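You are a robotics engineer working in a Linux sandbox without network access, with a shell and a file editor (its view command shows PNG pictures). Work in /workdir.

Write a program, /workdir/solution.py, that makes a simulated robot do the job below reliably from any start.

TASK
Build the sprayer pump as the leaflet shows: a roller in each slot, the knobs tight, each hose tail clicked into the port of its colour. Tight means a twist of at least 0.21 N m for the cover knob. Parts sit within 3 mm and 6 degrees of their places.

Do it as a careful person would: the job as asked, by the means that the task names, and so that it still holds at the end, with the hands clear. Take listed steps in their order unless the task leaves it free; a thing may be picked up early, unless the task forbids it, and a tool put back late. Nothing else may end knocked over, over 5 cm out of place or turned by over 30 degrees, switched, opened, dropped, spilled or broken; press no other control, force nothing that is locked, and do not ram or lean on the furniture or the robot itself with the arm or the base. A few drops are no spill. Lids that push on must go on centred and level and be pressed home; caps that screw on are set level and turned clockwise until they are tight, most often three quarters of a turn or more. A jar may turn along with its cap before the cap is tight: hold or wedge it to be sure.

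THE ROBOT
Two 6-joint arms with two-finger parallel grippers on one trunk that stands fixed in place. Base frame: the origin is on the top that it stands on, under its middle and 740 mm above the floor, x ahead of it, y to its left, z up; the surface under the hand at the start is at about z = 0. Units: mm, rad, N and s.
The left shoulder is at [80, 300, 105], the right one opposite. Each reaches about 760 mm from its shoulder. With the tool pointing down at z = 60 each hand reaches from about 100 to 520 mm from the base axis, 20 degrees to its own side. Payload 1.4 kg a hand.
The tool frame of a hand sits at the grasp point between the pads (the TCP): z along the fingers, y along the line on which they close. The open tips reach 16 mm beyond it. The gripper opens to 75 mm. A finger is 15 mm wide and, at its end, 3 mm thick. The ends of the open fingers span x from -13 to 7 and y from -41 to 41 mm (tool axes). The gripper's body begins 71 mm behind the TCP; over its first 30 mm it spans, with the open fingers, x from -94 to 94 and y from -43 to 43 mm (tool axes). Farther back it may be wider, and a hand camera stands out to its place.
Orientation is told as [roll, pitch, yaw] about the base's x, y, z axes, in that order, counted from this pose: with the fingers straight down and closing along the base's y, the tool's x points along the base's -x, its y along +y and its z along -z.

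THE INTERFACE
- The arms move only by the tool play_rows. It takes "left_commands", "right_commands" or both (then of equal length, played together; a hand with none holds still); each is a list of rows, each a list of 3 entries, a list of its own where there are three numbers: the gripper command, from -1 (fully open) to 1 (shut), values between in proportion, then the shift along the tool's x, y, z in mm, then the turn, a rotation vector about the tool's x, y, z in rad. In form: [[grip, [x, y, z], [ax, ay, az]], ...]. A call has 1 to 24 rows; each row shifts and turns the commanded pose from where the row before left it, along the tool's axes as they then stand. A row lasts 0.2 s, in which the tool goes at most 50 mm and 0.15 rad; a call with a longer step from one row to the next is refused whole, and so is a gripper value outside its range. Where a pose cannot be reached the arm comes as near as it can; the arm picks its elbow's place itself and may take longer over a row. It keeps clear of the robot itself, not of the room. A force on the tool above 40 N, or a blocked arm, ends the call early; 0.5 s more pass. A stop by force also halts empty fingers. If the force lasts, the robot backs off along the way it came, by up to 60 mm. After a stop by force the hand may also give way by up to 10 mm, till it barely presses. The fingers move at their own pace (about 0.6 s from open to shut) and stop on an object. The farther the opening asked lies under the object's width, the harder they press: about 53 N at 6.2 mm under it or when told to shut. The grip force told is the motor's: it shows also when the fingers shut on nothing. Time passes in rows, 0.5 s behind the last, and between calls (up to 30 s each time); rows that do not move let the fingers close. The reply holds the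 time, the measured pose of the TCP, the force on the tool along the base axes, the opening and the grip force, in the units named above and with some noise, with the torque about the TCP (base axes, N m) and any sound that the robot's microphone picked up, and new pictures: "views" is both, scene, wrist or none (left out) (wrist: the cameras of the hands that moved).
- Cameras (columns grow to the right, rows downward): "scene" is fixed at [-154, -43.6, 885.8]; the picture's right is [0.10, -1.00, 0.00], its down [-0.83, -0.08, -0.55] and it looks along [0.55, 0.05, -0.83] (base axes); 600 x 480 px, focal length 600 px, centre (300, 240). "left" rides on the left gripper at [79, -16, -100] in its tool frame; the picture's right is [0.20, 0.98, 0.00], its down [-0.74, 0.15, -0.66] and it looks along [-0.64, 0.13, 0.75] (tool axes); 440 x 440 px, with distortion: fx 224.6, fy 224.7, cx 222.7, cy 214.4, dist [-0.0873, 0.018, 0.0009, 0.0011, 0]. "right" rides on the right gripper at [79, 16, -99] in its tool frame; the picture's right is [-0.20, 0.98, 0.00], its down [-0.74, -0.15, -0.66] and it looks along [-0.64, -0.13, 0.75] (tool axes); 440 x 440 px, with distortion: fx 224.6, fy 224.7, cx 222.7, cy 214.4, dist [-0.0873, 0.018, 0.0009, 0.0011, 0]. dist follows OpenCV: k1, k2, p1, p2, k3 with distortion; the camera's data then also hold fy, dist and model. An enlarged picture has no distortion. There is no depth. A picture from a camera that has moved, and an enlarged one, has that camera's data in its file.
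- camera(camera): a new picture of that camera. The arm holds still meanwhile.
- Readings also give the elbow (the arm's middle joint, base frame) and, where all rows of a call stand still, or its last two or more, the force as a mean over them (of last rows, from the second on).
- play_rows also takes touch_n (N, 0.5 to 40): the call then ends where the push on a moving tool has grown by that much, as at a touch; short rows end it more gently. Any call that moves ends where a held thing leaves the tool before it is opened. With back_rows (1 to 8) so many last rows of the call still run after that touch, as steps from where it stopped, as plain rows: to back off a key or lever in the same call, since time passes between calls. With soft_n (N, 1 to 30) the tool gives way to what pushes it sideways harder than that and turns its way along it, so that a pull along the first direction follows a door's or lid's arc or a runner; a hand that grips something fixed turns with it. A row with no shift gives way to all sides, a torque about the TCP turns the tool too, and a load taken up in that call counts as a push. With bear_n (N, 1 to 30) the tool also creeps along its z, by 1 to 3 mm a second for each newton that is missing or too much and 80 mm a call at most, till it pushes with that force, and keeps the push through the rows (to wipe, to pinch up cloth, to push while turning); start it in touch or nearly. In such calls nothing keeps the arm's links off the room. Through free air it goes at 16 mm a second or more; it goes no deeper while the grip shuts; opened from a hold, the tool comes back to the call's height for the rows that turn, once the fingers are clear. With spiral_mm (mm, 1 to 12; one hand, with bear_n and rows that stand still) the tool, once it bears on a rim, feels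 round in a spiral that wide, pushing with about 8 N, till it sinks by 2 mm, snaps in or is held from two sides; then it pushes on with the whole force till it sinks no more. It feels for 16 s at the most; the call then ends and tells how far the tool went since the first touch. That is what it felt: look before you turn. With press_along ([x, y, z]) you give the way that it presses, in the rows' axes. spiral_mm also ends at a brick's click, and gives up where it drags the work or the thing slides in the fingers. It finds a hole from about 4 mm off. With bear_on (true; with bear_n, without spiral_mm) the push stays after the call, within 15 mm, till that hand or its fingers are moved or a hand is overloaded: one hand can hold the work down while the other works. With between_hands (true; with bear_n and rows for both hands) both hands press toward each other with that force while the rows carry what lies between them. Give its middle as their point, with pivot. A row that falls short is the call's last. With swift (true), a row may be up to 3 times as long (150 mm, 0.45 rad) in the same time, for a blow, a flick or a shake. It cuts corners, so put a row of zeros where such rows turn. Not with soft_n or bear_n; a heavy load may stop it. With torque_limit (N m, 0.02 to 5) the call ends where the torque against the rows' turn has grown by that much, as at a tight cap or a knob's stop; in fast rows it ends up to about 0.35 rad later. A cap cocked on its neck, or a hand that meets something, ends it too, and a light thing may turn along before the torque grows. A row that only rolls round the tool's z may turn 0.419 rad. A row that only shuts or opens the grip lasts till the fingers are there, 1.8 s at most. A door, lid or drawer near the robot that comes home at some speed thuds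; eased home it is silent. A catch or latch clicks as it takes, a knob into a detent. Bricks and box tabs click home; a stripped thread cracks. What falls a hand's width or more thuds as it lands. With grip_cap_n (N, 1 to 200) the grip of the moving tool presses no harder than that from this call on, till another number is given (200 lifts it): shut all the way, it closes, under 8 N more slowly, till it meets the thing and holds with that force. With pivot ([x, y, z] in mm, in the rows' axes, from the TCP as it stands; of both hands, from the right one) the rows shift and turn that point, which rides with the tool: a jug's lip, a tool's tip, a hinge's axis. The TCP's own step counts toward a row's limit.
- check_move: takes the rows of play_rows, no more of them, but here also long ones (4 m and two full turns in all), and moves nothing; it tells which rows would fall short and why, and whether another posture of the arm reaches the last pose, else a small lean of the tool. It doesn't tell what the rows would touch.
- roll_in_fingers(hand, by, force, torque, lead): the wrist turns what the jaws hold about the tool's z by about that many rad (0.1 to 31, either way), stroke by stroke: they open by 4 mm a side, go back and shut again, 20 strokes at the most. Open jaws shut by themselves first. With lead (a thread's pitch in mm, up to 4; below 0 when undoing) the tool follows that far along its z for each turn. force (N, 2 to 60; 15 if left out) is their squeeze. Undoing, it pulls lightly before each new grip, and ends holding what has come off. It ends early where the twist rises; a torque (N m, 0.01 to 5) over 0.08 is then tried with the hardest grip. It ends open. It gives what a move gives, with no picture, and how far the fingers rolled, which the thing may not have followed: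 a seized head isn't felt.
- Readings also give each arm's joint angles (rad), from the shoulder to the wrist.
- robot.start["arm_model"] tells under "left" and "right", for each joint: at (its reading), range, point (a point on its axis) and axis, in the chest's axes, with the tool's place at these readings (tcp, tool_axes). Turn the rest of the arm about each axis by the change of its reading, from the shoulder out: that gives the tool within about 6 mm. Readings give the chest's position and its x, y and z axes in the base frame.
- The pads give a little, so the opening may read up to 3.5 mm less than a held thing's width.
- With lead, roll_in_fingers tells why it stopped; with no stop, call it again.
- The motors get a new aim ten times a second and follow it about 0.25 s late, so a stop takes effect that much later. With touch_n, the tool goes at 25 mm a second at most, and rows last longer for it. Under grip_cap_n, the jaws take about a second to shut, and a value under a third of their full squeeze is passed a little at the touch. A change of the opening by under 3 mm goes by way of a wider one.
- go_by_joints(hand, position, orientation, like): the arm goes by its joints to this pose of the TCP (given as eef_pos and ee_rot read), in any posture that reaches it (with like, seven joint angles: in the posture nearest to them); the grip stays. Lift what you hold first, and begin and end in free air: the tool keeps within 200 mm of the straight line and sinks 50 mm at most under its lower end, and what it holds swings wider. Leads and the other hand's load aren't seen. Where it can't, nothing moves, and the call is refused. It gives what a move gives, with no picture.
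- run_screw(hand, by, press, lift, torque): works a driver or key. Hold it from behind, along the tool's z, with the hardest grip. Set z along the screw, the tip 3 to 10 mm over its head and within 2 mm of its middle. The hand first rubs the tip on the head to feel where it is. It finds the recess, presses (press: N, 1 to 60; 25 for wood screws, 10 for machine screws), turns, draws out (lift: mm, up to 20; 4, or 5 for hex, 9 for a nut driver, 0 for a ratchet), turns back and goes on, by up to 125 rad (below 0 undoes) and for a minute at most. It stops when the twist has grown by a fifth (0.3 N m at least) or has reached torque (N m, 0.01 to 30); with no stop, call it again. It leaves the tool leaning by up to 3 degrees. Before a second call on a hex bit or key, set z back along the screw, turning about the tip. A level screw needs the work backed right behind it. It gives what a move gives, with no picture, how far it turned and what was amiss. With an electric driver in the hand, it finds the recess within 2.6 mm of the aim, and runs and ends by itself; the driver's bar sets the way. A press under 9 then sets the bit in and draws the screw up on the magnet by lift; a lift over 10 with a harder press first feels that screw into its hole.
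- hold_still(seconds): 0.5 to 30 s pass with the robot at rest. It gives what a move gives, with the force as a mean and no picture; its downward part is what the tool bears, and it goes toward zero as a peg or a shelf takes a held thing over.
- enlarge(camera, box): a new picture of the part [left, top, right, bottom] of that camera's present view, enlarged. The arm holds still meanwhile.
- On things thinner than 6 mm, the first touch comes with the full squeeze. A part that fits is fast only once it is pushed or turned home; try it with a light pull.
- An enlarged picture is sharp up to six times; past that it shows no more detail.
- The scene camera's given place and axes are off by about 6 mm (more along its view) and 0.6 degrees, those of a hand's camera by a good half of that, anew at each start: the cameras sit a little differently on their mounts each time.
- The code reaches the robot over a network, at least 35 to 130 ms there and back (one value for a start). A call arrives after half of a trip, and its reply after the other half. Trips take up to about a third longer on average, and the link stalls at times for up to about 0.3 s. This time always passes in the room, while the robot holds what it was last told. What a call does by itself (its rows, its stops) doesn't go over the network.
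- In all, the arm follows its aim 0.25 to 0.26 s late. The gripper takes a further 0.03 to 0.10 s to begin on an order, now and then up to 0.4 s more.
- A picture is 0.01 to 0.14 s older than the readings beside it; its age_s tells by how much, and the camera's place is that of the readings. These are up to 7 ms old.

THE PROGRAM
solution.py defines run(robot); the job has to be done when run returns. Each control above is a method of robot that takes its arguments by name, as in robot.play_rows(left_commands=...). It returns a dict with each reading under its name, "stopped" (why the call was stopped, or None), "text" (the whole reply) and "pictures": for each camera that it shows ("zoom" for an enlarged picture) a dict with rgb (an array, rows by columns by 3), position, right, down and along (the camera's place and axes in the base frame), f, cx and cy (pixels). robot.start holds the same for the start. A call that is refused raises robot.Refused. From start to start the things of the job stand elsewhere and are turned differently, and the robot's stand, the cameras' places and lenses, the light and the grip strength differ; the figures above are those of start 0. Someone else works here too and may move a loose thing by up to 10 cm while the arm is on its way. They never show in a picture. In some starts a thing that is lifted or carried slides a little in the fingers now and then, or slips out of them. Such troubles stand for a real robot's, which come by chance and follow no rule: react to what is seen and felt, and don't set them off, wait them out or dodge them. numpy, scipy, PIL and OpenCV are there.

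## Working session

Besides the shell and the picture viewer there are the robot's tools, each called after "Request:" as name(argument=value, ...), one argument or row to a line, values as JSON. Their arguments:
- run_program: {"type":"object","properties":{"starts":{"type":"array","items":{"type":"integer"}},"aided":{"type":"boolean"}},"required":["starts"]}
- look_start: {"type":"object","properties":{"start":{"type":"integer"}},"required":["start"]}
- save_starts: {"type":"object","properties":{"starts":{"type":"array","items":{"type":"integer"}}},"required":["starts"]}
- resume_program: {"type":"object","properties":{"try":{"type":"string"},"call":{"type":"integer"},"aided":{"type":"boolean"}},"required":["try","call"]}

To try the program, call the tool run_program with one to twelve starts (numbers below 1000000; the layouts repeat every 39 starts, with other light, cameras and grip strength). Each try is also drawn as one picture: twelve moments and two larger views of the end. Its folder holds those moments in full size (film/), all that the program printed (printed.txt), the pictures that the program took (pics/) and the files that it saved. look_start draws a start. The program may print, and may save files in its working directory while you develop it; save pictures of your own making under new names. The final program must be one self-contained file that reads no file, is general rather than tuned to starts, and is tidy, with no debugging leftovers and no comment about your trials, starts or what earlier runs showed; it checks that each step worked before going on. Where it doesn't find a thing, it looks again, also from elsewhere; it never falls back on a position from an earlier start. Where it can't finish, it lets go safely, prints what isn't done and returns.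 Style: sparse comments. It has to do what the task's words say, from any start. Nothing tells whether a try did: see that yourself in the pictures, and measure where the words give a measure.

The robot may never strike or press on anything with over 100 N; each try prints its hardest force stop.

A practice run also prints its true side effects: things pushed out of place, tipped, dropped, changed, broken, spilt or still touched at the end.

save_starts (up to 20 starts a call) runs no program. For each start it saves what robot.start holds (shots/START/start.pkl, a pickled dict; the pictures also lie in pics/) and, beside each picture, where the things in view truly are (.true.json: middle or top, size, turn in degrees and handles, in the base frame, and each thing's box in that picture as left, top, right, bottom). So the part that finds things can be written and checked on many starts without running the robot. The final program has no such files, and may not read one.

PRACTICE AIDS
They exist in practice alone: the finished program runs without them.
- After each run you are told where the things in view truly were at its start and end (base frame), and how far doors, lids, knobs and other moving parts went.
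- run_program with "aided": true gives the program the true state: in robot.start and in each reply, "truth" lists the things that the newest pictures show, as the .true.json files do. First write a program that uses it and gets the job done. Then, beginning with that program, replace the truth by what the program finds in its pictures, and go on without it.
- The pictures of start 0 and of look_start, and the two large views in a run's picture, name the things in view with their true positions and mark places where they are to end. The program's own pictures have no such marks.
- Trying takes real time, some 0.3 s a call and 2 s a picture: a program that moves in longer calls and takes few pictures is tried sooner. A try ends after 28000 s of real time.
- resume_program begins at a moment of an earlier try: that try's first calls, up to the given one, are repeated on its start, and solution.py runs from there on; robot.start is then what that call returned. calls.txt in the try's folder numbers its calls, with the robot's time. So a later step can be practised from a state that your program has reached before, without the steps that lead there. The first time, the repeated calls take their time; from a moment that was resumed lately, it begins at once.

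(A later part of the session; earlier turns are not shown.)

```bash
cd /workdir; ls; ls runs; cat build.sh; cat solution.py; wc -l src/*.py dev/*.py; cat runs/011_start0/dbg.txt | head -120
```

```text
build.sh
dev
mont.py
pics
runs
shots
solution.py
src
start0
tmp
002_start0
003_start0
004_start0
005_start0
006_start1
006_start2
006_start3
006_start4
007_start0
008_start1
008_start2
009_start1
010_start1
011_start0
011_start1
011_start5
#!/bin/bash
cd /workdir; cat src/*.py > dev/core.py
import sys; sys.path.insert(0,'/workdir/dev')
from dbg import *
def run(robot):
    robot=Counter(robot); t=time.time()
    park(Arm(robot,'right'))
    job=Job(robot); job.find_pump(); job.calibrate()
    say('mount',tw(inv(job.arm.told_mount)@job.arm.mount),job.arm.mount[:3,3])
    checkpoint(job,'cal')
    arm=job.arm; b0=yaw_of(arm.base)
    for b in (.1,-.3,-.7,-1.1,-1.5):
        arm.sweep(job.lookout(b+b0)); v=arm.look(moved(arm.tool@arm.mount,(0,-42,100)),54); say('survey',v.id)
    print(time.time()-t,time.process_time())
    87 src/a_geom.py
   171 src/b_shapes.py
   110 src/c_vision.py
   202 src/d_arm.py
   108 src/e_job.py
   678 dev/core.py
    70 dev/dbg.py
   106 dev/lib0.py
    37 dev/m_cover.py
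    36 dev/m_fing.py
    33 dev/m_pump.py
    37 dev/m_rotor.py
    57 dev/m_small.py
     4 dev/p1.py
     8 dev/p2.py
     8 dev/t1.py
    11 dev/t2.py
    19 dev/t3.py
    24 dev/t4.py
     7 dev/t5.py
    20 dev/t6.py
    25 dev/t7.py
     5 dev/v1.py
    12 dev/v2.py
    16 dev/v3.py
    96 dev/vis0.py
  1987 total
   1    4.0 n16 at 249.5 -369.7 260.8 lag   1.6  -1.1   0.8 |  -0.0  -0.3  -0.5 F   2.6   0.4   3.2 Tz -0.10 w 75.1 0.1  
   2    7.0 n12 at 300.8 135.4 197.0 lag   1.5  -0.9  -3.0 |  -0.4   0.4   0.4 F   4.7  -1.8   3.1 Tz 0.00 w 75.0 0.1  
  fit v1 empty_pump (368.68 47.42 0.37 yaw -134.8 lean 0.10 -0.89) d [0.92 -0.59 0.37 | -0.70 0.56 0.20] share 0.87 n 254
  fit v1 empty_pump (368.77 46.98 -0.28 yaw -142.3 lean 0.56 -0.91) d [1.17 -0.06 -0.28 | -1.06 0.11 0.19] share 0.55 n 164
  cal 1 rms [0. 0. 0. 0. 0. 0.] off [ 0.   -0.21 -0.11 -0.24 -0.68 -0.1 ] gain [ 0.  0.  0.  0. -0.  0.] flange [0.00 0.00 0.00 | 0.01 -0.00 0.00] pump in base (368.46 42.04 3.38 yaw -135.0 lean -0.01 -0.03)
   4   11.4 n6  at   3.1 -20.7 182.9 lag   1.3  -0.8  -2.1 |  -0.0  -0.8   0.1 F   0.7  -8.2  -4.9 Tz -0.01 w 75.0 0.2  
  fit v2 empty_pump (0.98 1.41 0.79 yaw -0.1 lean -0.13 -0.85) d [0.98 -0.32 0.79 | 0.85 -0.13 -0.11] share 0.90 n 287
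  fit v2 empty_pump (0.97 1.43 0.79 yaw -0.1 lean -0.11 -0.87) d [1.11 1.32 0.79 | 0.87 -0.16 -5.82] share 0.90 n 287
  fit v2 empty_pump (0.97 1.41 0.79 yaw -0.1 lean -0.13 -0.85) d [-0.73 -0.40 0.79 | 0.86 -0.09 5.63] share 0.91 n 290
  fit v2 empty_pump (0.97 1.41 0.80 yaw -0.1 lean -0.11 -0.86) d [-0.00 -0.00 0.01 | 0.01 0.01 0.01] share 0.90 n 288
  cal 1 rms [0. 0. 0. 0. 0. 0.] off [-0.13  0.09  0.06  0.1  -0.46  0.05] gain [0. 0. 0. 0. 0. 0.] flange [-0.00 0.00 -0.00 | 0.01 0.00 -0.00] pump in base (366.90 44.64 1.11 yaw -134.8 lean -0.01 -0.01)
   6   13.8 n4  at   1.5  -1.3 148.0 lag   1.5  -1.3  -2.0 |  -0.8  -0.5   0.1 F  -2.7   7.6   3.0 Tz -0.02 w 75.0 0.0  
  fit v3 empty_pump (1.21 -1.63 -1.49 yaw -0.0 lean -0.06 0.11) d [-0.57 0.15 -1.49 | -0.11 -0.06 -0.02] share 0.86 n 273
  fit v3 empty_pump (1.24 -1.61 -1.49 yaw -0.0 lean -0.09 0.09) d [-0.73 1.89 -1.49 | -0.09 -0.09 5.69] share 0.87 n 275
  fit v3 empty_pump (1.23 -1.64 -1.47 yaw -0.0 lean -0.07 0.11) d [-0.54 0.20 -1.47 | -0.11 -0.06 -5.75] share 0.87 n 274
  fit v3 empty_pump (1.22 -1.62 -1.48 yaw -0.0 lean -0.06 0.10) d [-0.02 -0.01 0.01 | -0.01 0.02 0.02] share 0.87 n 274
  cal 2 rms [0.15 0.   0.44 0.02 0.   0.01] off [-0.59 -0.27 -1.6   2.04 -0.95 -1.47] gain [-0.01  0.03 -0.53  0.15  0.   -0.  ] flange [-0.08 0.00 0.03 | 0.01 0.06 0.01] pump in base (364.90 48.72 9.61 yaw -136.0 lean 0.06 0.06)
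   8   17.4 n11 at -55.8 -11.7 151.0 lag  -1.1   1.5   1.0 |   0.5   0.6   0.6 F   0.0   2.2   2.3 Tz 0.09 w 75.0 0.1  
  fit v4 empty_pump (0.67 -1.67 1.00 yaw 0.1 lean -0.38 0.08) d [0.67 0.09 1.00 | -0.08 -0.38 0.13] share 0.89 n 277
  fit v4 empty_pump (-0.04 -1.47 0.95 yaw 5.5 lean 0.28 -0.19) d [-0.01 0.30 0.95 | 0.22 0.26 -0.25] share 0.49 n 151
  fit v4 empty_pump (0.67 -1.69 1.00 yaw 0.1 lean -0.38 0.09) d [0.66 0.15 1.00 | -0.07 -0.39 5.86] share 0.88 n 274
  fit v4 empty_pump (0.67 -1.68 1.00 yaw 0.1 lean -0.37 0.08) d [-0.01 -0.00 0.00 | 0.00 0.01 -0.00] share 0.88 n 274
  cal 3 rms [0.34 0.21 0.41 0.03 0.05 0.02] off [-0.34 -0.31 -1.95  2.09 -0.78 -0.45] gain [-0.19  0.29 -0.49 -0.1   0.    0.18] flange [-0.28 0.66 -0.03 | -0.20 0.32 -0.06] pump in base (365.13 47.35 11.82 yaw -135.0 lean -0.02 0.08)
  10   21.5 n12 at  -0.3  -0.4 159.0 lag  -0.3  -0.4  -1.0 |  -0.2  -0.0   0.6 F  -0.9   9.0   3.4 Tz 0.06 w 75.0 0.0  
  fit v5 empty_pump (2.57 0.35 1.33 yaw -0.3 lean -0.25 -0.37) d [-0.99 -1.43 1.33 | 0.37 -0.25 -0.30] share 0.87 n 264
  fit v5 empty_pump (2.98 0.56 1.56 yaw -3.7 lean -0.82 -0.68) d [1.14 0.68 1.56 | 0.75 -0.76 2.00] share 0.54 n 159
  fit v5 empty_pump (1.91 0.65 1.80 yaw 2.6 lean 0.06 -0.93) d [-1.59 0.81 1.80 | 0.93 -0.01 -3.12] share 0.50 n 150
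  fit v5 empty_pump (2.59 0.33 1.37 yaw -0.3 lean -0.26 -0.36) d [0.01 -0.02 0.04 | -0.01 -0.01 -0.01] share 0.88 n 267
  cal 4 rms [0.28 0.22 0.74 0.1  0.04 0.07] off [-0.62 -1.05 -1.31  2.27 -0.94 -0.45] gain [-0.74  0.45 -0.4  -0.17 -0.06 -0.03] flange [0.63 0.28 -0.11 | 0.04 0.39 -0.02] pump in base (361.26 50.58 13.88 yaw -134.9 lean 0.32 0.26)
  12   25.6 n11 at  64.3  30.7 171.1 lag  -2.7   1.7   1.1 |   0.5   0.7  -0.5 F  -0.8   1.6   2.6 Tz -0.06 w 75.0 0.2  
  fit v6 empty_pump (0.02 -0.93 0.20 yaw 0.2 lean -0.23 0.35) d [0.02 -0.93 0.20 | -0.35 -0.23 0.22] share 0.85 n 172
  fit v6 empty_pump (0.00 -1.00 0.24 yaw 0.3 lean -0.21 0.39) d [0.09 0.82 0.24 | -0.40 -0.19 -5.47] share 0.85 n 172
  fit v6 empty_pump (0.44 -1.36 0.41 yaw -2.6 lean -0.52 0.92) d [0.58 -1.31 0.41 | -0.88 -0.58 3.17] share 0.61 n 124
  fit v6 empty_pump (0.01 -0.90 0.20 yaw 0.2 lean -0.21 0.33) d [-0.01 0.03 0.01 | 0.03 0.01 0.01] share 0.85 n 172
  cal 5 rms [0.31 0.24 0.67 0.13 0.08 0.11] off [-0.64 -0.57 -1.94  2.58 -0.97 -0.7 ] gain [-0.5   0.38 -0.02 -0.28 -0.09 -0.02] flange [0.61 0.10 -0.08 | 0.05 0.40 -0.00] pump in base (361.70 50.14 13.67 yaw -135.1 lean 0.48 0.16)
  14   28.6 n3  at  64.9  30.8 171.1 lag  -2.4   1.6   1.1 |   0.4   0.6  -0.1 F  -0.4  -5.2  -2.6 Tz 0.00 w 19.9 0.1  
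  16   31.1 n3  at  64.5  30.9 171.3 lag  -2.7   1.7   1.3 |   0.5   0.7  -0.2 F  -1.3  -1.3  -0.2 Tz -0.02 w 74.4 0.1  
  18   34.3 n13 at   7.1 -60.6 134.3 lag   1.7  -0.8  -0.7 |  -0.5  -0.5  -0.8 F   1.1   8.3   2.1 Tz -0.06 w 74.4 0.1  
  fit v9 empty_pump (-1.94 1.41 0.48 yaw 0.4 lean -0.04 0.02) d [-0.23 -0.31 0.48 | -0.02 -0.04 0.36] share 0.91 n 230
  fit v9 empty_pump (-1.94 1.38 0.48 yaw 0.4 lean -0.04 0.04) d [-0.26 -0.31 0.48 | -0.04 -0.03 -5.38] share 0.91 n 232
  fit v9 empty_pump (-1.94 1.37 0.48 yaw 0.4 lean -0.04 0.06) d [-0.19 -0.36 0.48 | -0.05 -0.04 6.08] share 0.91 n 232
  fit v9 empty_pump (-1.94 1.39 0.50 yaw 0.4 lean -0.04 0.03) d [0.00 0.00 0.02 | 0.01 -0.00 -0.00] share 0.91 n 232
  cal 6 rms [0.56 0.44 0.66 0.12 0.08 0.14] off [-0.58 -0.52 -1.12  1.7  -0.87 -0.89] gain [-0.61  0.4  -0.04  0.28 -0.18 -0.26] flange [1.16 0.00 0.19 | 0.02 0.42 0.01] pump in base (363.14 49.93 9.61 yaw -135.3 lean 0.37 0.03)
  20   38.4 n8  at  -1.3  26.2 190.1 lag   1.4  -3.6   0.1 |  -0.5  -0.1  -0.5 F   1.7  -9.5  -4.5 Tz -0.01 w 74.4 0.0  
  fit v10 empty_pump (-2.67 0.67 -0.06 yaw 0.3 lean 0.16 -0.09) d [-0.93 0.67 -0.06 | 0.09 0.16 0.28] share 0.85 n 228
  fit v10 empty_pump (-2.26 0.71 0.26 yaw -7.1 lean 0.06 -0.39) d [-0.58 0.65 0.26 | 0.38 0.10 -1.34] share 0.53 n 134
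  fit v10 empty_pump (-2.70 0.69 -0.07 yaw 0.3 lean 0.19 -0.10) d [-0.87 0.78 -0.07 | 0.11 0.18 -5.43] share 0.86 n 230
  fit v10 empty_pump (-2.69 0.68 -0.05 yaw 0.3 lean 0.17 -0.11) d [0.01 -0.01 0.02 | 0.00 -0.02 -0.01] share 0.85 n 229
  cal 7 rms [0.84 0.33 0.63 0.13 0.06 0.16] off [-0.58 -0.77 -0.97  1.76 -0.94 -0.58] gain [-0.59  0.45 -0.02  0.03 -0.42 -0.27] flange [1.47 0.16 -0.04 | 0.00 0.47 -0.01] pump in base (362.07 50.71 10.71 yaw -134.9 lean 0.42 0.09)
  22   43.3 n11 at -60.6  10.2 164.7 lag   1.9  -0.8  -0.3 |   0.1  -0.3  -0.8 F  -1.5   5.1   2.7 Tz -0.10 w 74.4 0.1  
  fit v11 empty_pump (0.14 -2.53 -0.84 yaw 0.2 lean -0.08 0.57) d [0.14 -0.69 -0.84 | -0.57 -0.08 0.23] share 0.86 n 187
  fit v11 empty_pump (-0.91 -2.01 -0.95 yaw 5.8 lean 1.09 -0.09) d [-0.93 -0.08 -0.95 | 0.20 1.08 0.10] share 0.56 n 122
  fit v11 empty_pump (0.12 -2.50 -0.85 yaw 0.2 lean -0.04 0.53) d [0.18 -0.64 -0.85 | -0.53 -0.07 5.96] share 0.85 n 185
  fit v11 empty_pump (0.13 -2.52 -0.86 yaw 0.3 lean -0.06 0.58) d [-0.02 0.01 -0.02 | -0.01 0.02 0.02] share 0.86 n 186
  cal 8 rms [0.8  0.47 0.63 0.16 0.06 0.17] off [-0.59 -0.91 -0.89  1.73 -1.09 -0.28] gain [-0.72  0.29  0.34 -0.16 -0.46 -0.25] flange [1.44 0.10 -0.04 | 0.11 0.48 -0.01] pump in base (360.83 49.88 11.20 yaw -134.7 lean 0.62 0.32)
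  24   47.1 n3  at -61.4  12.0 166.1 lag   0.9   0.3   0.5 |   0.3  -0.2  -0.7 F  -0.7   1.9   2.3 Tz -0.07 w 19.5 0.1  
  26   48.9 n3  at -61.8  11.8 165.8 lag   0.6   0.1   0.2 |   0.2  -0.2  -0.7 F   2.2  -4.8  -4.0 Tz -0.08 w 74.6 0.1  
  28   52.1 n13 at  -2.1   1.5 148.2 lag  -2.1   1.5  -1.8 |   0.2   0.5  -0.5 F  -1.2   9.0   3.7 Tz -0.05 w 74.6 0.0  
  fit v14 empty_pump (2.37 1.42 0.56 yaw -0.4 lean -0.22 -0.43) d [0.57 -0.39 0.56 | 0.43 -0.22 -0.44] share 0.86 n 256
  fit v14 empty_pump (0.85 1.11 0.05 yaw 4.8 lean 1.39 -0.08) d [-1.02 -0.60 0.05 | 0.21 1.38 -0.96] share 0.54 n 165
  fit v14 empty_pump (2.36 1.41 0.57 yaw -0.4 lean -0.18 -0.43) d [0.41 1.46 0.57 | 0.44 -0.16 5.31] share 0.85 n 253
  fit v14 empty_pump (2.37 1.43 0.57 yaw -0.4 lean -0.22 -0.44) d [-0.00 0.01 0.02 | 0.02 0.00 0.00] share 0.86 n 255
  cal 9 rms [0.89 0.5  0.62 0.18 0.07 0.2 ] off [-0.59 -0.87 -0.81  1.86 -1.07 -0.21] gain [-0.79  0.33  0.41 -0.18 -0.61  0.01] flange [0.74 0.13 -0.10 | 0.04 0.30 -0.01] pump in base (360.45 49.94 10.83 yaw -134.6 lean 0.66 0.27)
  30   56.0 n3  at  -2.1   0.4 150.4 lag  -1.2   0.7   0.5 |   0.1   0.5  -0.3 F   0.0  -0.0   2.3 Tz -0.05 w 19.9 0.0  
  32   57.6 n3  at  -2.2  -0.7 148.9 lag  -1.3  -0.4  -0.9 |  -0.2   0.3  -0.0 F  -0.5   4.7   2.6 Tz -0.07 w 75.1 0.0  
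  34   60.9 n13 at  60.7 -11.2 139.6 lag  -1.8  -0.3  -0.4 |   0.0   0.4   0.8 F  -0.9  -9.7  -3.6 Tz 0.05 w 75.1 0.0  
  fit v17 empty_pump (-0.03 0.99 -0.17 yaw -0.2 lean -0.22 -0.04) d [-0.03 -0.73 -0.17 | 0.04 -0.22 -0.19] share 0.92 n 229
  fit v17 empty_pump (-0.97 1.21 -0.61 yaw 4.8 lean 0.29 -0.07) d [-1.02 -0.41 -0.61 | 0.09 0.29 -0.88] share 0.57 n 145
  fit v17 empty_pump (-0.03 0.96 -0.13 yaw -0.2 lean -0.20 -0.03) d [0.04 -0.75 -0.13 | 0.04 -0.20 5.54] share 0.92 n 229
  fit v17 empty_pump (-0.03 0.99 -0.15 yaw -0.2 lean -0.21 -0.05) d [0.00 -0.00 0.02 | 0.01 0.01 -0.00] share 0.92 n 229
  cal 10 rms [0.87 0.47 0.59 0.16 0.09 0.2 ] off [-0.55 -0.49 -0.79  1.67 -1.1  -0.09] gain [-0.94  0.19  0.38 -0.08 -0.6   0.1 ] flange [0.86 0.33 -0.09 | 0.01 0.26 -0.03] pump in base (360.77 49.18 8.33 yaw -134.5 lean 0.81 0.21)
  36   65.2 n3  at  61.3 -11.4 140.0 lag  -1.4  -0.1   0.0 |   0.1   0.3   0.6 F  -0.3   2.2   2.2 Tz 0.05 w 20.1 0.1  
  38   66.8 n3  at  61.3 -10.8 139.8 lag  -1.4   0.5  -0.2 |   0.1   0.3   0.5 F   0.4  -4.2  -2.3 Tz 0.01 w 74.9 0.2  
  fit v7 finger (0.17 -0.46 0.05 yaw -0.4 lean -0.26 -0.07) d [0.17 -0.46 0.05 | 0.07 -0.26 -0.35] share 0.85 n 522
  fit v7 finger (0.17 -0.46 0.04 yaw -0.4 lean -0.27 -0.06) d [0.17 -0.46 0.04 | 0.06 -0.27 -0.37] share 0.85 n 521
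  fit v7 finger (0.17 -0.46 0.05 yaw -0.4 lean -0.25 -0.06) d [0.17 -0.46 0.05 | 0.06 -0.25 -0.35] share 0.85 n 522
  fit v7 finger (0.17 -0.46 0.04 yaw -0.4 lean -0.27 -0.06) d [0.17 -0.46 0.04 | 0.06 -0.27 -0.37] share 0.85 n 521
  fit v7 finger (0.17 -0.46 0.05 yaw -0.4 lean -0.25 -0.06) d [0.17 -0.46 0.05 | 0.06 -0.25 -0.35] share 0.85 n 522
  fit v7 finger (0.17 -0.46 0.04 yaw -0.4 lean -0.27 -0.06) d [0.17 -0.46 0.04 | 0.06 -0.27 -0.37] share 0.85 n 521
  fit v7 finger (0.17 -0.46 0.05 yaw -0.4 lean -0.25 -0.06) d [0.17 -0.46 0.05 | 0.06 -0.25 -0.35] share 0.85 n 522
  fit v7 finger (0.17 -0.46 0.04 yaw -0.4 lean -0.27 -0.06) d [0.17 -0.46 0.04 | 0.06 -0.27 -0.37] share 0.85 n 521
  cal 10 rms [0.88 0.46 0.59 0.16 0.09 0.2 ] off [-0.48 -0.52 -0.77  1.65 -1.1   0.28] gain [-0.95  0.2   0.37 -0.06 -0.55  0.1 ] flange [1.00 0.18 -0.10 | 0.07 0.02 -0.02] pump in base (360.52 48.82 8.45 yaw -134.6 lean 0.80 0.21)
  cal 10 rms [0.88 0.46 0.59 0.16 0.09 0.2 ] off [-0.48 -0.52 -0.77  1.65 -1.1   0.28] gain [-0.95  0.2   0.37 -0.06 -0.55  0.1 ] flange [1.00 0.18 -0.10 | 0.07 0.02 -0.02] pump in base (360.52 48.82 8.45 yaw -134.6 lean 0.80 0.21)
mount [0.70 0.78 0.15 | 0.24 -0.14 0.35] [  78.72  -15.55 -100.05]
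CHECKPOINT cal call 39
  40   78.2 n17 at -190.1 -205.4 198.3 lag   0.4   0.1  -1.7 |  -0.4   0.1   0.4 F   0.8  -0.1  -3.5 Tz 0.04 w 74.9 0.1  
survey 20
  42   80.5 n8  at -101.3 -133.2 201.0 lag  -0.6   0.0   1.0 |   0.1   0.4   0.2 F   3.2  -5.7  -5.0 Tz 0.06 w 74.9 0.1  
survey 21
  44   82.8 n8  at   6.6 -103.5 197.6 lag  -3.5  -1.9  -2.4 |  -0.4   0.2   0.7 F  -0.3   3.1   0.4 Tz 0.06 w 74.9 0.0  
survey 22
  46   85.1 n8  at 123.0 -114.6 198.2 lag  -1.5   1.1  -1.8 |  -0.1   0.2   0.1 F  -1.5  -4.1  -4.3 Tz -0.01 w 74.9 0.0  
survey 23
  48   87.4 n8  at 223.1 -170.9 199.3 lag  -1.2   2.2  -0.7 |   0.2   0.1  -0.0 F  -1.1   0.1   0.9 Tz -0.04 w 74.9 0.1  
survey 24
```

```bash
cd /workdir; cat src/a_geom.py src/b_shapes.py
```

```text
"""Builds the sprayer pump with the left arm, guided by its hand camera.

All poses are 4x4 matrices in the pump's frame: z up, x from the green port to
the red one, y from the bore towards the yellow post. Lengths are in mm.
"""
from collections import namedtuple

import cv2
import numpy as np
from numpy.linalg import inv, norm
from scipy.optimize import least_squares
from scipy.spatial.transform import Rotation

PI = np.pi
UP = np.array([0.0, 0.0, 1.0])
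DOWNWARD = np.diag([-1.0, 1.0, -1.0])


class Failure(Exception):
    pass


# ---------------------------------------------------------------- geometry

def rot(vector):
    return cv2.Rodrigues(np.array(vector, float))[0]


def frame(place=(0, 0, 0), turn=(0, 0, 0)):
    pose = np.eye(4)
    pose[:3, :3] = turn if np.ndim(turn) == 2 else rot(turn)
    pose[:3, 3] = place
    return pose


def upright(place, yaw=0.0):
    return frame(place, UP * yaw)


def raised(pose, height):
    return frame(UP * height) @ pose


def moved(pose, points):
    return np.asarray(points, float) @ pose[:3, :3].T + pose[:3, 3]


def turn_of(pose):
    return Rotation.from_matrix(pose[:3, :3]).as_rotvec()


def twist_of(pose):
    return np.r_[pose[:3, 3], turn_of(pose)]


def yaw_of(pose):
    return np.arctan2(pose[1, 0], pose[0, 0])


def lean_of(pose):
    return np.arccos(np.clip(pose[2, 2], -1, 1))


def wrap(angle, period=2 * PI):
    return (angle + period / 2) % period - period / 2


def heading(angle):
    return np.stack([np.cos(angle), np.sin(angle), 0 * angle], -1)


def hand_pose(place, yaw, tilt):
    """Fingers down, leaning forward by `tilt`, with the camera trailing."""
    return frame(place, rot(UP * yaw) @ rot([0, -tilt, 0]) @ DOWNWARD)


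def distance_to_post(points, eye, post):
    """How near the sight lines from `points` pass an upright cylinder's axis."""
    x, y, _, low, high = post
    rays, start = eye - points, points[:, :2] - (x, y)
    rise = np.maximum(rays[:, 2], 1e-6)
    first, last = np.maximum((low - points[:, 2]) / rise, 0), (high - points[:, 2]) / rise
    nearest = -(start * rays[:, :2]).sum(1) / ((rays[:, :2] ** 2).sum(1) + 1e-9)
    gap = norm(start + rays[:, :2] * np.clip(nearest, first, last)[:, None], axis=1)
    return np.where(last > first, gap, np.inf)


# ---------------------------------------------------------------- shapes

# Weights on log(r, g, b) that are higher inside an edge than outside it.
HUES = dict(any=(0, 0, 0), blue=(-1, 0, 1), warm=(1, 0, -1), red=(1, -1, 0), unred=(-1, 1, 0),
            green=(-.5, 1, -.5), ungreen=(.5, -1, .5), yellow=(.5, .5, -1),
            light=(.33, .34, .33), dark=(-.33, -.34, -.33))
NEAR, FAR = 1, -1

BOARD, FLOOR, RIM, PORT, STUD = 14.0, 34.6, 66.2, 56.6, 85.0
AXLE = np.array([0.0, -5.0, 0.0])
STUDS = 55 * heading(np.radians([90, 210, 330]))
PORTS = dict(green=np.array([-86.0, 0, 0]), red=np.array([86.0, 0, 0]))


class Outline:
    """The edges of a thing that show from `eye`, in the thing's own frame."""

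    def __init__(self, eye):
        self.eye = eye
        self.rows = np.zeros((0, 13))

    def facing(self, points, out):
        sight = (self.eye - points)[..., :2]
        return (sight * out[..., :2]).sum(-1) / (norm(sight, axis=-1) + 1e-9)

    def add(self, points, along, out, hue, contrast, side=0, beyond=0.0):
        rows = np.zeros((len(points), 13))
        rows[:, :3], rows[:, 3:6], rows[:, 6:9], rows[:, 9:] = points, along, out, (*HUES[hue], contrast)
        if side:
            rows = rows[self.facing(points, rows[:, 6:9]) * side > beyond]
        self.rows = np.vstack([self.rows, rows])

    def ring(self, centre, z, radius, count, *look, span=(0, 2 * PI)):
        angles = span[0] + (np.arange(count) + .5) / count * (span[1] - span[0])
        out = heading(angles)
        self.add(np.r_[centre[:2], z] + radius * out, np.cross(UP, out), out, *look)

    def line(self, start, end, out, count, *look):
        start, step = np.array(start, float), np.subtract(end, start)
        self.add(start + np.outer((np.arange(count) + .5) / count, step), step / norm(step), out, *look)

    def flanks(self, centre, low, high, radius, count, *look):
        sight = self.eye[:2] - centre[:2]
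        spread = np.arccos(min(1, radius / norm(sight)))
        for out in heading(np.arctan2(sight[1], sight[0]) + np.array([-spread, spread])):
            foot = np.r_[centre[:2], 0] + radius * out
            self.line(foot + low * UP, foot + high * UP, out, count, *look)

    def hide(self, post):
        self.rows = self.rows[distance_to_post(self.rows[:, :3], self.eye, post) > post[2]]


MID = np.zeros(3)


def pump_shape(o):
    for hue, port in PORTS.items():
        o.ring(port, 56.44, 14.88, 40, hue, .25, FAR)
        o.ring(port, 56.76, 8.44, 30, 'un' + hue, .25, NEAR)
    for x in (-1, 1):
        o.line((109.1 * x, -30, 22), (109.1 * x, 30, 22), (x, 0, 0), 10, 'blue', .3)
        for y in (-1, 1):
            o.line((55 * x, 49.1 * y, 22), (92 * x, 49.1 * y, 22), (0, y, 0), 6, 'blue', .3)
    o.flanks(STUDS[0], 35, 60, 9.5, 8, 'yellow', .2)
    o.hide((0, 0, 49, 22, RIM))
    o.ring(MID, 66.0, 37.86, 90, 'warm', .2)
    o.ring(MID, 66.4, 47.7, 60, 'blue', .3, FAR, .1)
    for stud in STUDS:
        o.flanks(stud, 75, 82, 4, 5, 'any', .5)
        o.ring(stud, 84.86, 3.18, 14, 'any', .5, FAR, .2)


def empty_pump_shape(o):
    pump_shape(o)
    o.ring(AXLE, FLOOR, 8.56, 30, 'dark', .15)


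def rotor_shape(o):
    top, foot, radius, slot = -51.6, -81.9, 32.5, 8.5
    reach, gap = np.sqrt(radius ** 2 - slot ** 2), np.arcsin(slot / radius) + .04
    for angle in np.arange(6) * PI / 3:
        out, across = heading(angle), heading(angle + PI / 2)
        vane = (angle + gap, angle + PI / 3 - gap)
        o.ring(MID, top, radius, 8, 'any', .3, FAR, span=vane)
        o.ring(MID, foot, radius, 8, 'any', .3, NEAR, .1, span=vane)
        o.ring(24 * out, top, slot, 12, 'any', .3, NEAR, span=(angle + PI / 2, angle + 1.5 * PI))
        for side in (-across, across):
            corner = reach * out + slot * side
            o.line(24 * out + slot * side + top * UP, corner - out + top * UP, -side, 4, 'any', .3, FAR)
            o.line(corner + (foot + 2) * UP, corner + (top - 2) * UP, corner / radius, 6, 'any', .3, NEAR)
    o.hide((0, 0, 9.5, top, 2))
    o.flanks(MID, -48, -3, 8, 14, 'any', .3)
    o.ring(MID, -1, 7.7, 24, 'any', .3, FAR, .1)


def cover_shape(o):
    top, foot = -14.9, -22.95
    for stud, angle in zip(STUDS - AXLE, np.radians([90, 210, 330])):
        edge, ear = (angle + .27, angle + 2 * PI / 3 - .27), (angle - PI / 2, angle + PI / 2)
        o.ring(-AXLE, top, 47.9, 22, 'any', .3, FAR, span=edge)
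        o.ring(-AXLE, foot, 47.9, 22, 'any', .3, NEAR, .1, span=edge)
        o.ring(stud, top, 9.9, 14, 'any', .3, FAR, span=ear)
        o.ring(stud, foot, 9.9, 14, 'any', .3, NEAR, .1, span=ear)
        o.ring(stud, top, 4.72, 16, 'any', .3, NEAR)
    for x in (-1, 1):
        o.line((0, 49.85, top), (10 * x, 31.7, top), (.88 * x, .48, 0), 14, 'yellow', .3)
    o.hide((0, 0, 24.5, top, 0))
    o.ring(MID, 0, 22.9, 44, 'any', .2, FAR)
    o.ring(MID, -.1, 16.3, 60, 'dark', .15)


def bearing_shape(o):
    o.ring(MID, 0, 13.44, 50, 'red', .25)
    o.ring(MID, 0, 10.72, 40, 'unred', .25)
    o.ring(MID, -1.08, 16, 30, 'any', .2, FAR, .1)
    o.ring(MID, -18.8, 16, 30, 'any', .2, NEAR, .2)


def knob_shape(o):
    angles = (np.arange(72) + .5) * PI / 36
    radial, radius = heading(angles), (14 + 1.48 * np.cos(6 * angles))[:, None]
    along = np.cross(UP, radial) * radius - 8.9 * np.sin(6 * angles)[:, None] * radial
    along /= norm(along, axis=1)[:, None]
    out, facing = np.cross(along, UP), o.facing(radial, radial)
    for z, shown, side in ((-1.4, facing < 0, FAR), (-12.6, facing > .4, NEAR)):
        o.add((radius * radial + z * UP)[shown], along[shown], out[shown], 'dark', .2, side, .15)
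    o.ring(MID, 0, 5.39, 30, 'warm', .3)
    o.ring(MID, .08, 4.24, 30, 'dark', .3, NEAR, -.3)


def tail_shape(hue):
    def shape(o):
        for out in heading(np.arange(6) * PI / 3):
            start, end = 12 * out - 5.5 * np.cross(UP, out), 12 * out + 5.5 * np.cross(UP, out)
            o.line(start - 31 * UP, end - 31 * UP, out, 8, hue, .25, FAR, .1)
            o.line(start - 40.5 * UP, end - 40.5 * UP, out, 8, hue, .25, NEAR, .2)
        o.hide((0, 0, 9.5, -31, 0))
        o.ring(MID, 0, 6.86, 40, hue, .25, FAR, .2)
        o.ring(MID, -.5, 5.3, 30, 'dark', .15, NEAR)
        o.flanks(MID, -12, -6, 8.3, 5, hue, .25)
    return shape


def roller_shape(o):
    o.ring(MID, -.8, 7.8, 36, 'light', .1, FAR, .1)
    o.flanks(MID, -18, -3, 8, 10, 'light', .1)


def finger_shape(width):
    def shape(o):
        for s in (-1, 1):
            def at(x, thickness, z):
                return x, s * (width / 2 + thickness), z
            o.line(at(6, .5, 16), at(6, 1.5, 16), (.8, 0, .6), 4, 'any', .3)
            o.line(at(4.87, 2.79, 13), at(4.86, 5.85, -4), (0, s, 0), 14, 'any', .3)
            o.line(at(5.15, 9.07, -18), at(5.18, 16.22, -35), (0, s, 0), 10, 'any', .3)
            if s * o.eye[1] < width / 2 - 8:
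                o.line(at(4, .08, 13.5), at(-2, .08, 13.5), (0, -s, 0), 6, 'any', .3)
                o.line(at(-7.69, -.18, 12), at(-32.8, .98, -15), (0, -s, 0), 14, 'any', .3)
    return shape


def hand_hulls(width):
    """Convex pieces of the fingers and the gripper's body, in the tool frame."""
    cuts = ((15, -4, 3), (-12, -28, 7.5), (-55, -62, 25))
    hulls = [[(x, s * (width / 2 + t), z) for z, back, thick in cuts[i:i + 2] for x in (5.5, back) for t in (0, thick)]
             for s in (-1, 1) for i in (0, 1)]
    hulls.append([(x, y, z) for x in (-90, 12) for y in (-60, 60) for z in (-52, -100)])
    return [np.array(hull, float) for hull in hulls]
```

```bash
cd /workdir; cat src/c_vision.py
```

```text
# ---------------------------------------------------------------- vision

def sample(image, pixels):
    pixels = (pixels - .5).astype(np.float32)
    return cv2.remap(image, pixels[..., 0], pixels[..., 1], cv2.INTER_LINEAR, borderMode=cv2.BORDER_REPLICATE)


class View:
    """An undistorted picture, its camera's pose, and what blocks the sight."""

    def __init__(self, picture, camera, hulls=(), posts=()):
        self.camera, self.posts = camera, list(posts)
        self.focal, self.centre = picture['f'], np.array([picture['cx'], picture['cy']])
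        self.rgb = cv2.GaussianBlur(picture['rgb'].astype(np.float32), (0, 0), .8)
        blocked = np.ones(self.rgb.shape[:2], np.uint8)
        blocked[1:-1, 1:-1] = 0
        for hull in hulls:
            cv2.fillConvexPoly(blocked, cv2.convexHull(self.project(hull).astype(np.int32)), 1)
        self.free = 1 - cv2.dilate(blocked, np.ones((7, 7), np.uint8)).astype(np.float32)

    def project(self, points):
        local = moved(inv(self.camera), points)
        return local[..., :2] / np.maximum(local[..., 2:], 1) * self.focal + self.centre

    def scale(self, pose):
        return self.focal / max(moved(inv(self.camera), pose[:3, 3])[2], 1)

    def outline(self, shape, pose):
        outline = Outline(moved(inv(pose), self.camera[:3, 3]))
        shape(outline)
        rows = outline.rows
        for post in self.posts:
            rows = rows[distance_to_post(moved(pose, rows[:, :3]), self.camera[:3, 3], post) > post[2]]
        return rows

    def match(self, shape, pose, reach):
        """Seeks each visible outline point's edge within `reach` pixels across it."""
        rows = self.outline(shape, pose)
        if len(rows):
            rows = rows[sample(self.free, self.project(moved(pose, rows[:, :3]))[None])[0] > .5]
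        if not len(rows):
            return np.zeros((0, 3)), np.zeros((0, 2)), np.zeros((0, 2)), 0
        points = rows[:, :3]
        pixels, ahead, outside = (self.project(moved(pose, points + .1 * step))
                                  for step in (0, rows[:, 3:6], rows[:, 6:9]))
        normals = (ahead - pixels)[:, ::-1] * (1, -1)
        normals *= (np.sign((normals * (outside - pixels)).sum(1)) / (norm(normals, axis=1) + 1e-12))[:, None]
        offsets = np.arange(-reach - 3, reach + 3.01, .5)
        profile = sample(self.rgb, pixels[:, None] + normals[:, None] * offsets[:, None])
        slope = norm(profile[:, 6:-4] - profile[:, 4:-6], axis=2)
        tint = (np.log(profile + 8) * rows[:, None, 9:12]).sum(2)
        contrast = np.where(rows[:, 9:12].any(1)[:, None], tint[:, :-10] - tint[:, 10:], slope / 10) / rows[:, 12:]
        offsets, mid = offsets[6:-6], slope[:, 1:-1]
        peak = (mid >= slope[:, :-2]) & (mid > slope[:, 2:]) & (contrast[:, 1:-1] > 1)
        merit = peak * np.minimum(contrast[:, 1:-1], 3) * np.sqrt(mid) * np.exp(-(offsets / reach) ** 2)
        best, found = merit.argmax(1), merit.max(1) > 0
        a, b, c = (slope[np.arange(len(best)), best + k] for k in range(3))
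        shift = offsets[best] + .25 * np.clip((a - c) / np.minimum(a - 2 * b + c, -1e-6), -1, 1)
        return points[found], (pixels + normals * shift[:, None])[found], normals[found], len(points)

    def search(self, shape, pose, radius, yaws=(0,)):
        """Slides and turns the shape in its own plane; gives (merit, pose), best first."""
        step = max(2.5 / self.scale(pose), radius / 16)
        steps = np.arange(-(radius // step), radius // step + 1) * step
        grid = np.stack(np.meshgrid(steps, steps, [0.0]), -1).reshape(-1, 3)
        tints = np.log(cv2.GaussianBlur(self.rgb, (0, 0), .4 * step * self.scale(pose)) + 8)
        results = []
        for yaw in yaws:
            turned = pose @ upright(MID, yaw)
            rows = self.outline(shape, turned)
            rows = rows[::1 + len(rows) // 120]
            if len(rows) < 8:
                continue
            shifts = (grid @ pose[:3, :3].T)[:, None]
            inner, outer = (self.project(moved(turned, rows[:, :3] + s * step * rows[:, 6:9]) + shifts) for s in (-1, 1))
            change = sample(tints, inner) - sample(tints, outer)
            contrast = np.where(rows[:, 9:12].any(1), (change * rows[:, 9:12]).sum(2), norm(change, axis=2) / 2)
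            free = sample(self.free, (inner + outer) / 2)
            merit = (np.clip(contrast / (2 * rows[:, 12]), -.3, 1) * free).sum(1) / np.maximum(free.sum(1), .6 * len(rows))
            results.append((merit.max(), frame(shifts[merit.argmax(), 0]) @ turned))
        return sorted(results, key=lambda result: -result[0])


Fit = namedtuple('Fit', 'pose share count')


def fit(sights, prior, spread, start=None, reach=2.5):
    """Refines a pose on (view, shape) pairs. `spread` is the prior's (xy, z, lean, yaw)."""
    pose = prior if start is None else start
    stiffness = np.array(spread, float)[[0, 0, 1, 2, 2, 3]] ** -2.0
    for fraction in (1, .7, .45, .25, 0, 0):
        spans = [max(3, round(fraction * reach * view.scale(pose))) for view, _ in sights]
        matches = [view.match(shape, pose, span) for (view, shape), span in zip(sights, spans)]
        for _ in range(3):
            normal, pull, count = np.diag(stiffness), stiffness * twist_of(inv(prior) @ pose), 0
            for (view, _), (points, pixels, normals, _), span in zip(sights, matches, spans):
                seen = inv(view.camera) @ pose
                local, now = moved(seen, points), view.project(moved(pose, points))
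                miss = ((now - pixels) * normals).sum(1)
                push = np.c_[view.focal * normals, -((now - view.centre) * normals).sum(1)] / local[:, 2:] @ seen[:3, :3]
                slopes = np.c_[push, np.cross(points, push)]
                weights = 1 / (1 + (miss / (.3 * span)) ** 2) ** 2 * min(1, (3 / span) ** 2)
                normal += slopes.T @ (slopes * weights[:, None])
                pull += slopes.T @ (weights * miss)
                count += (np.abs(miss) < 1).sum()
            step = -np.linalg.solve(normal, pull)
            pose = pose @ frame(step[:3], step[3:])
    return Fit(pose, count / max(1, sum(match[3] for match in matches)), count)
```

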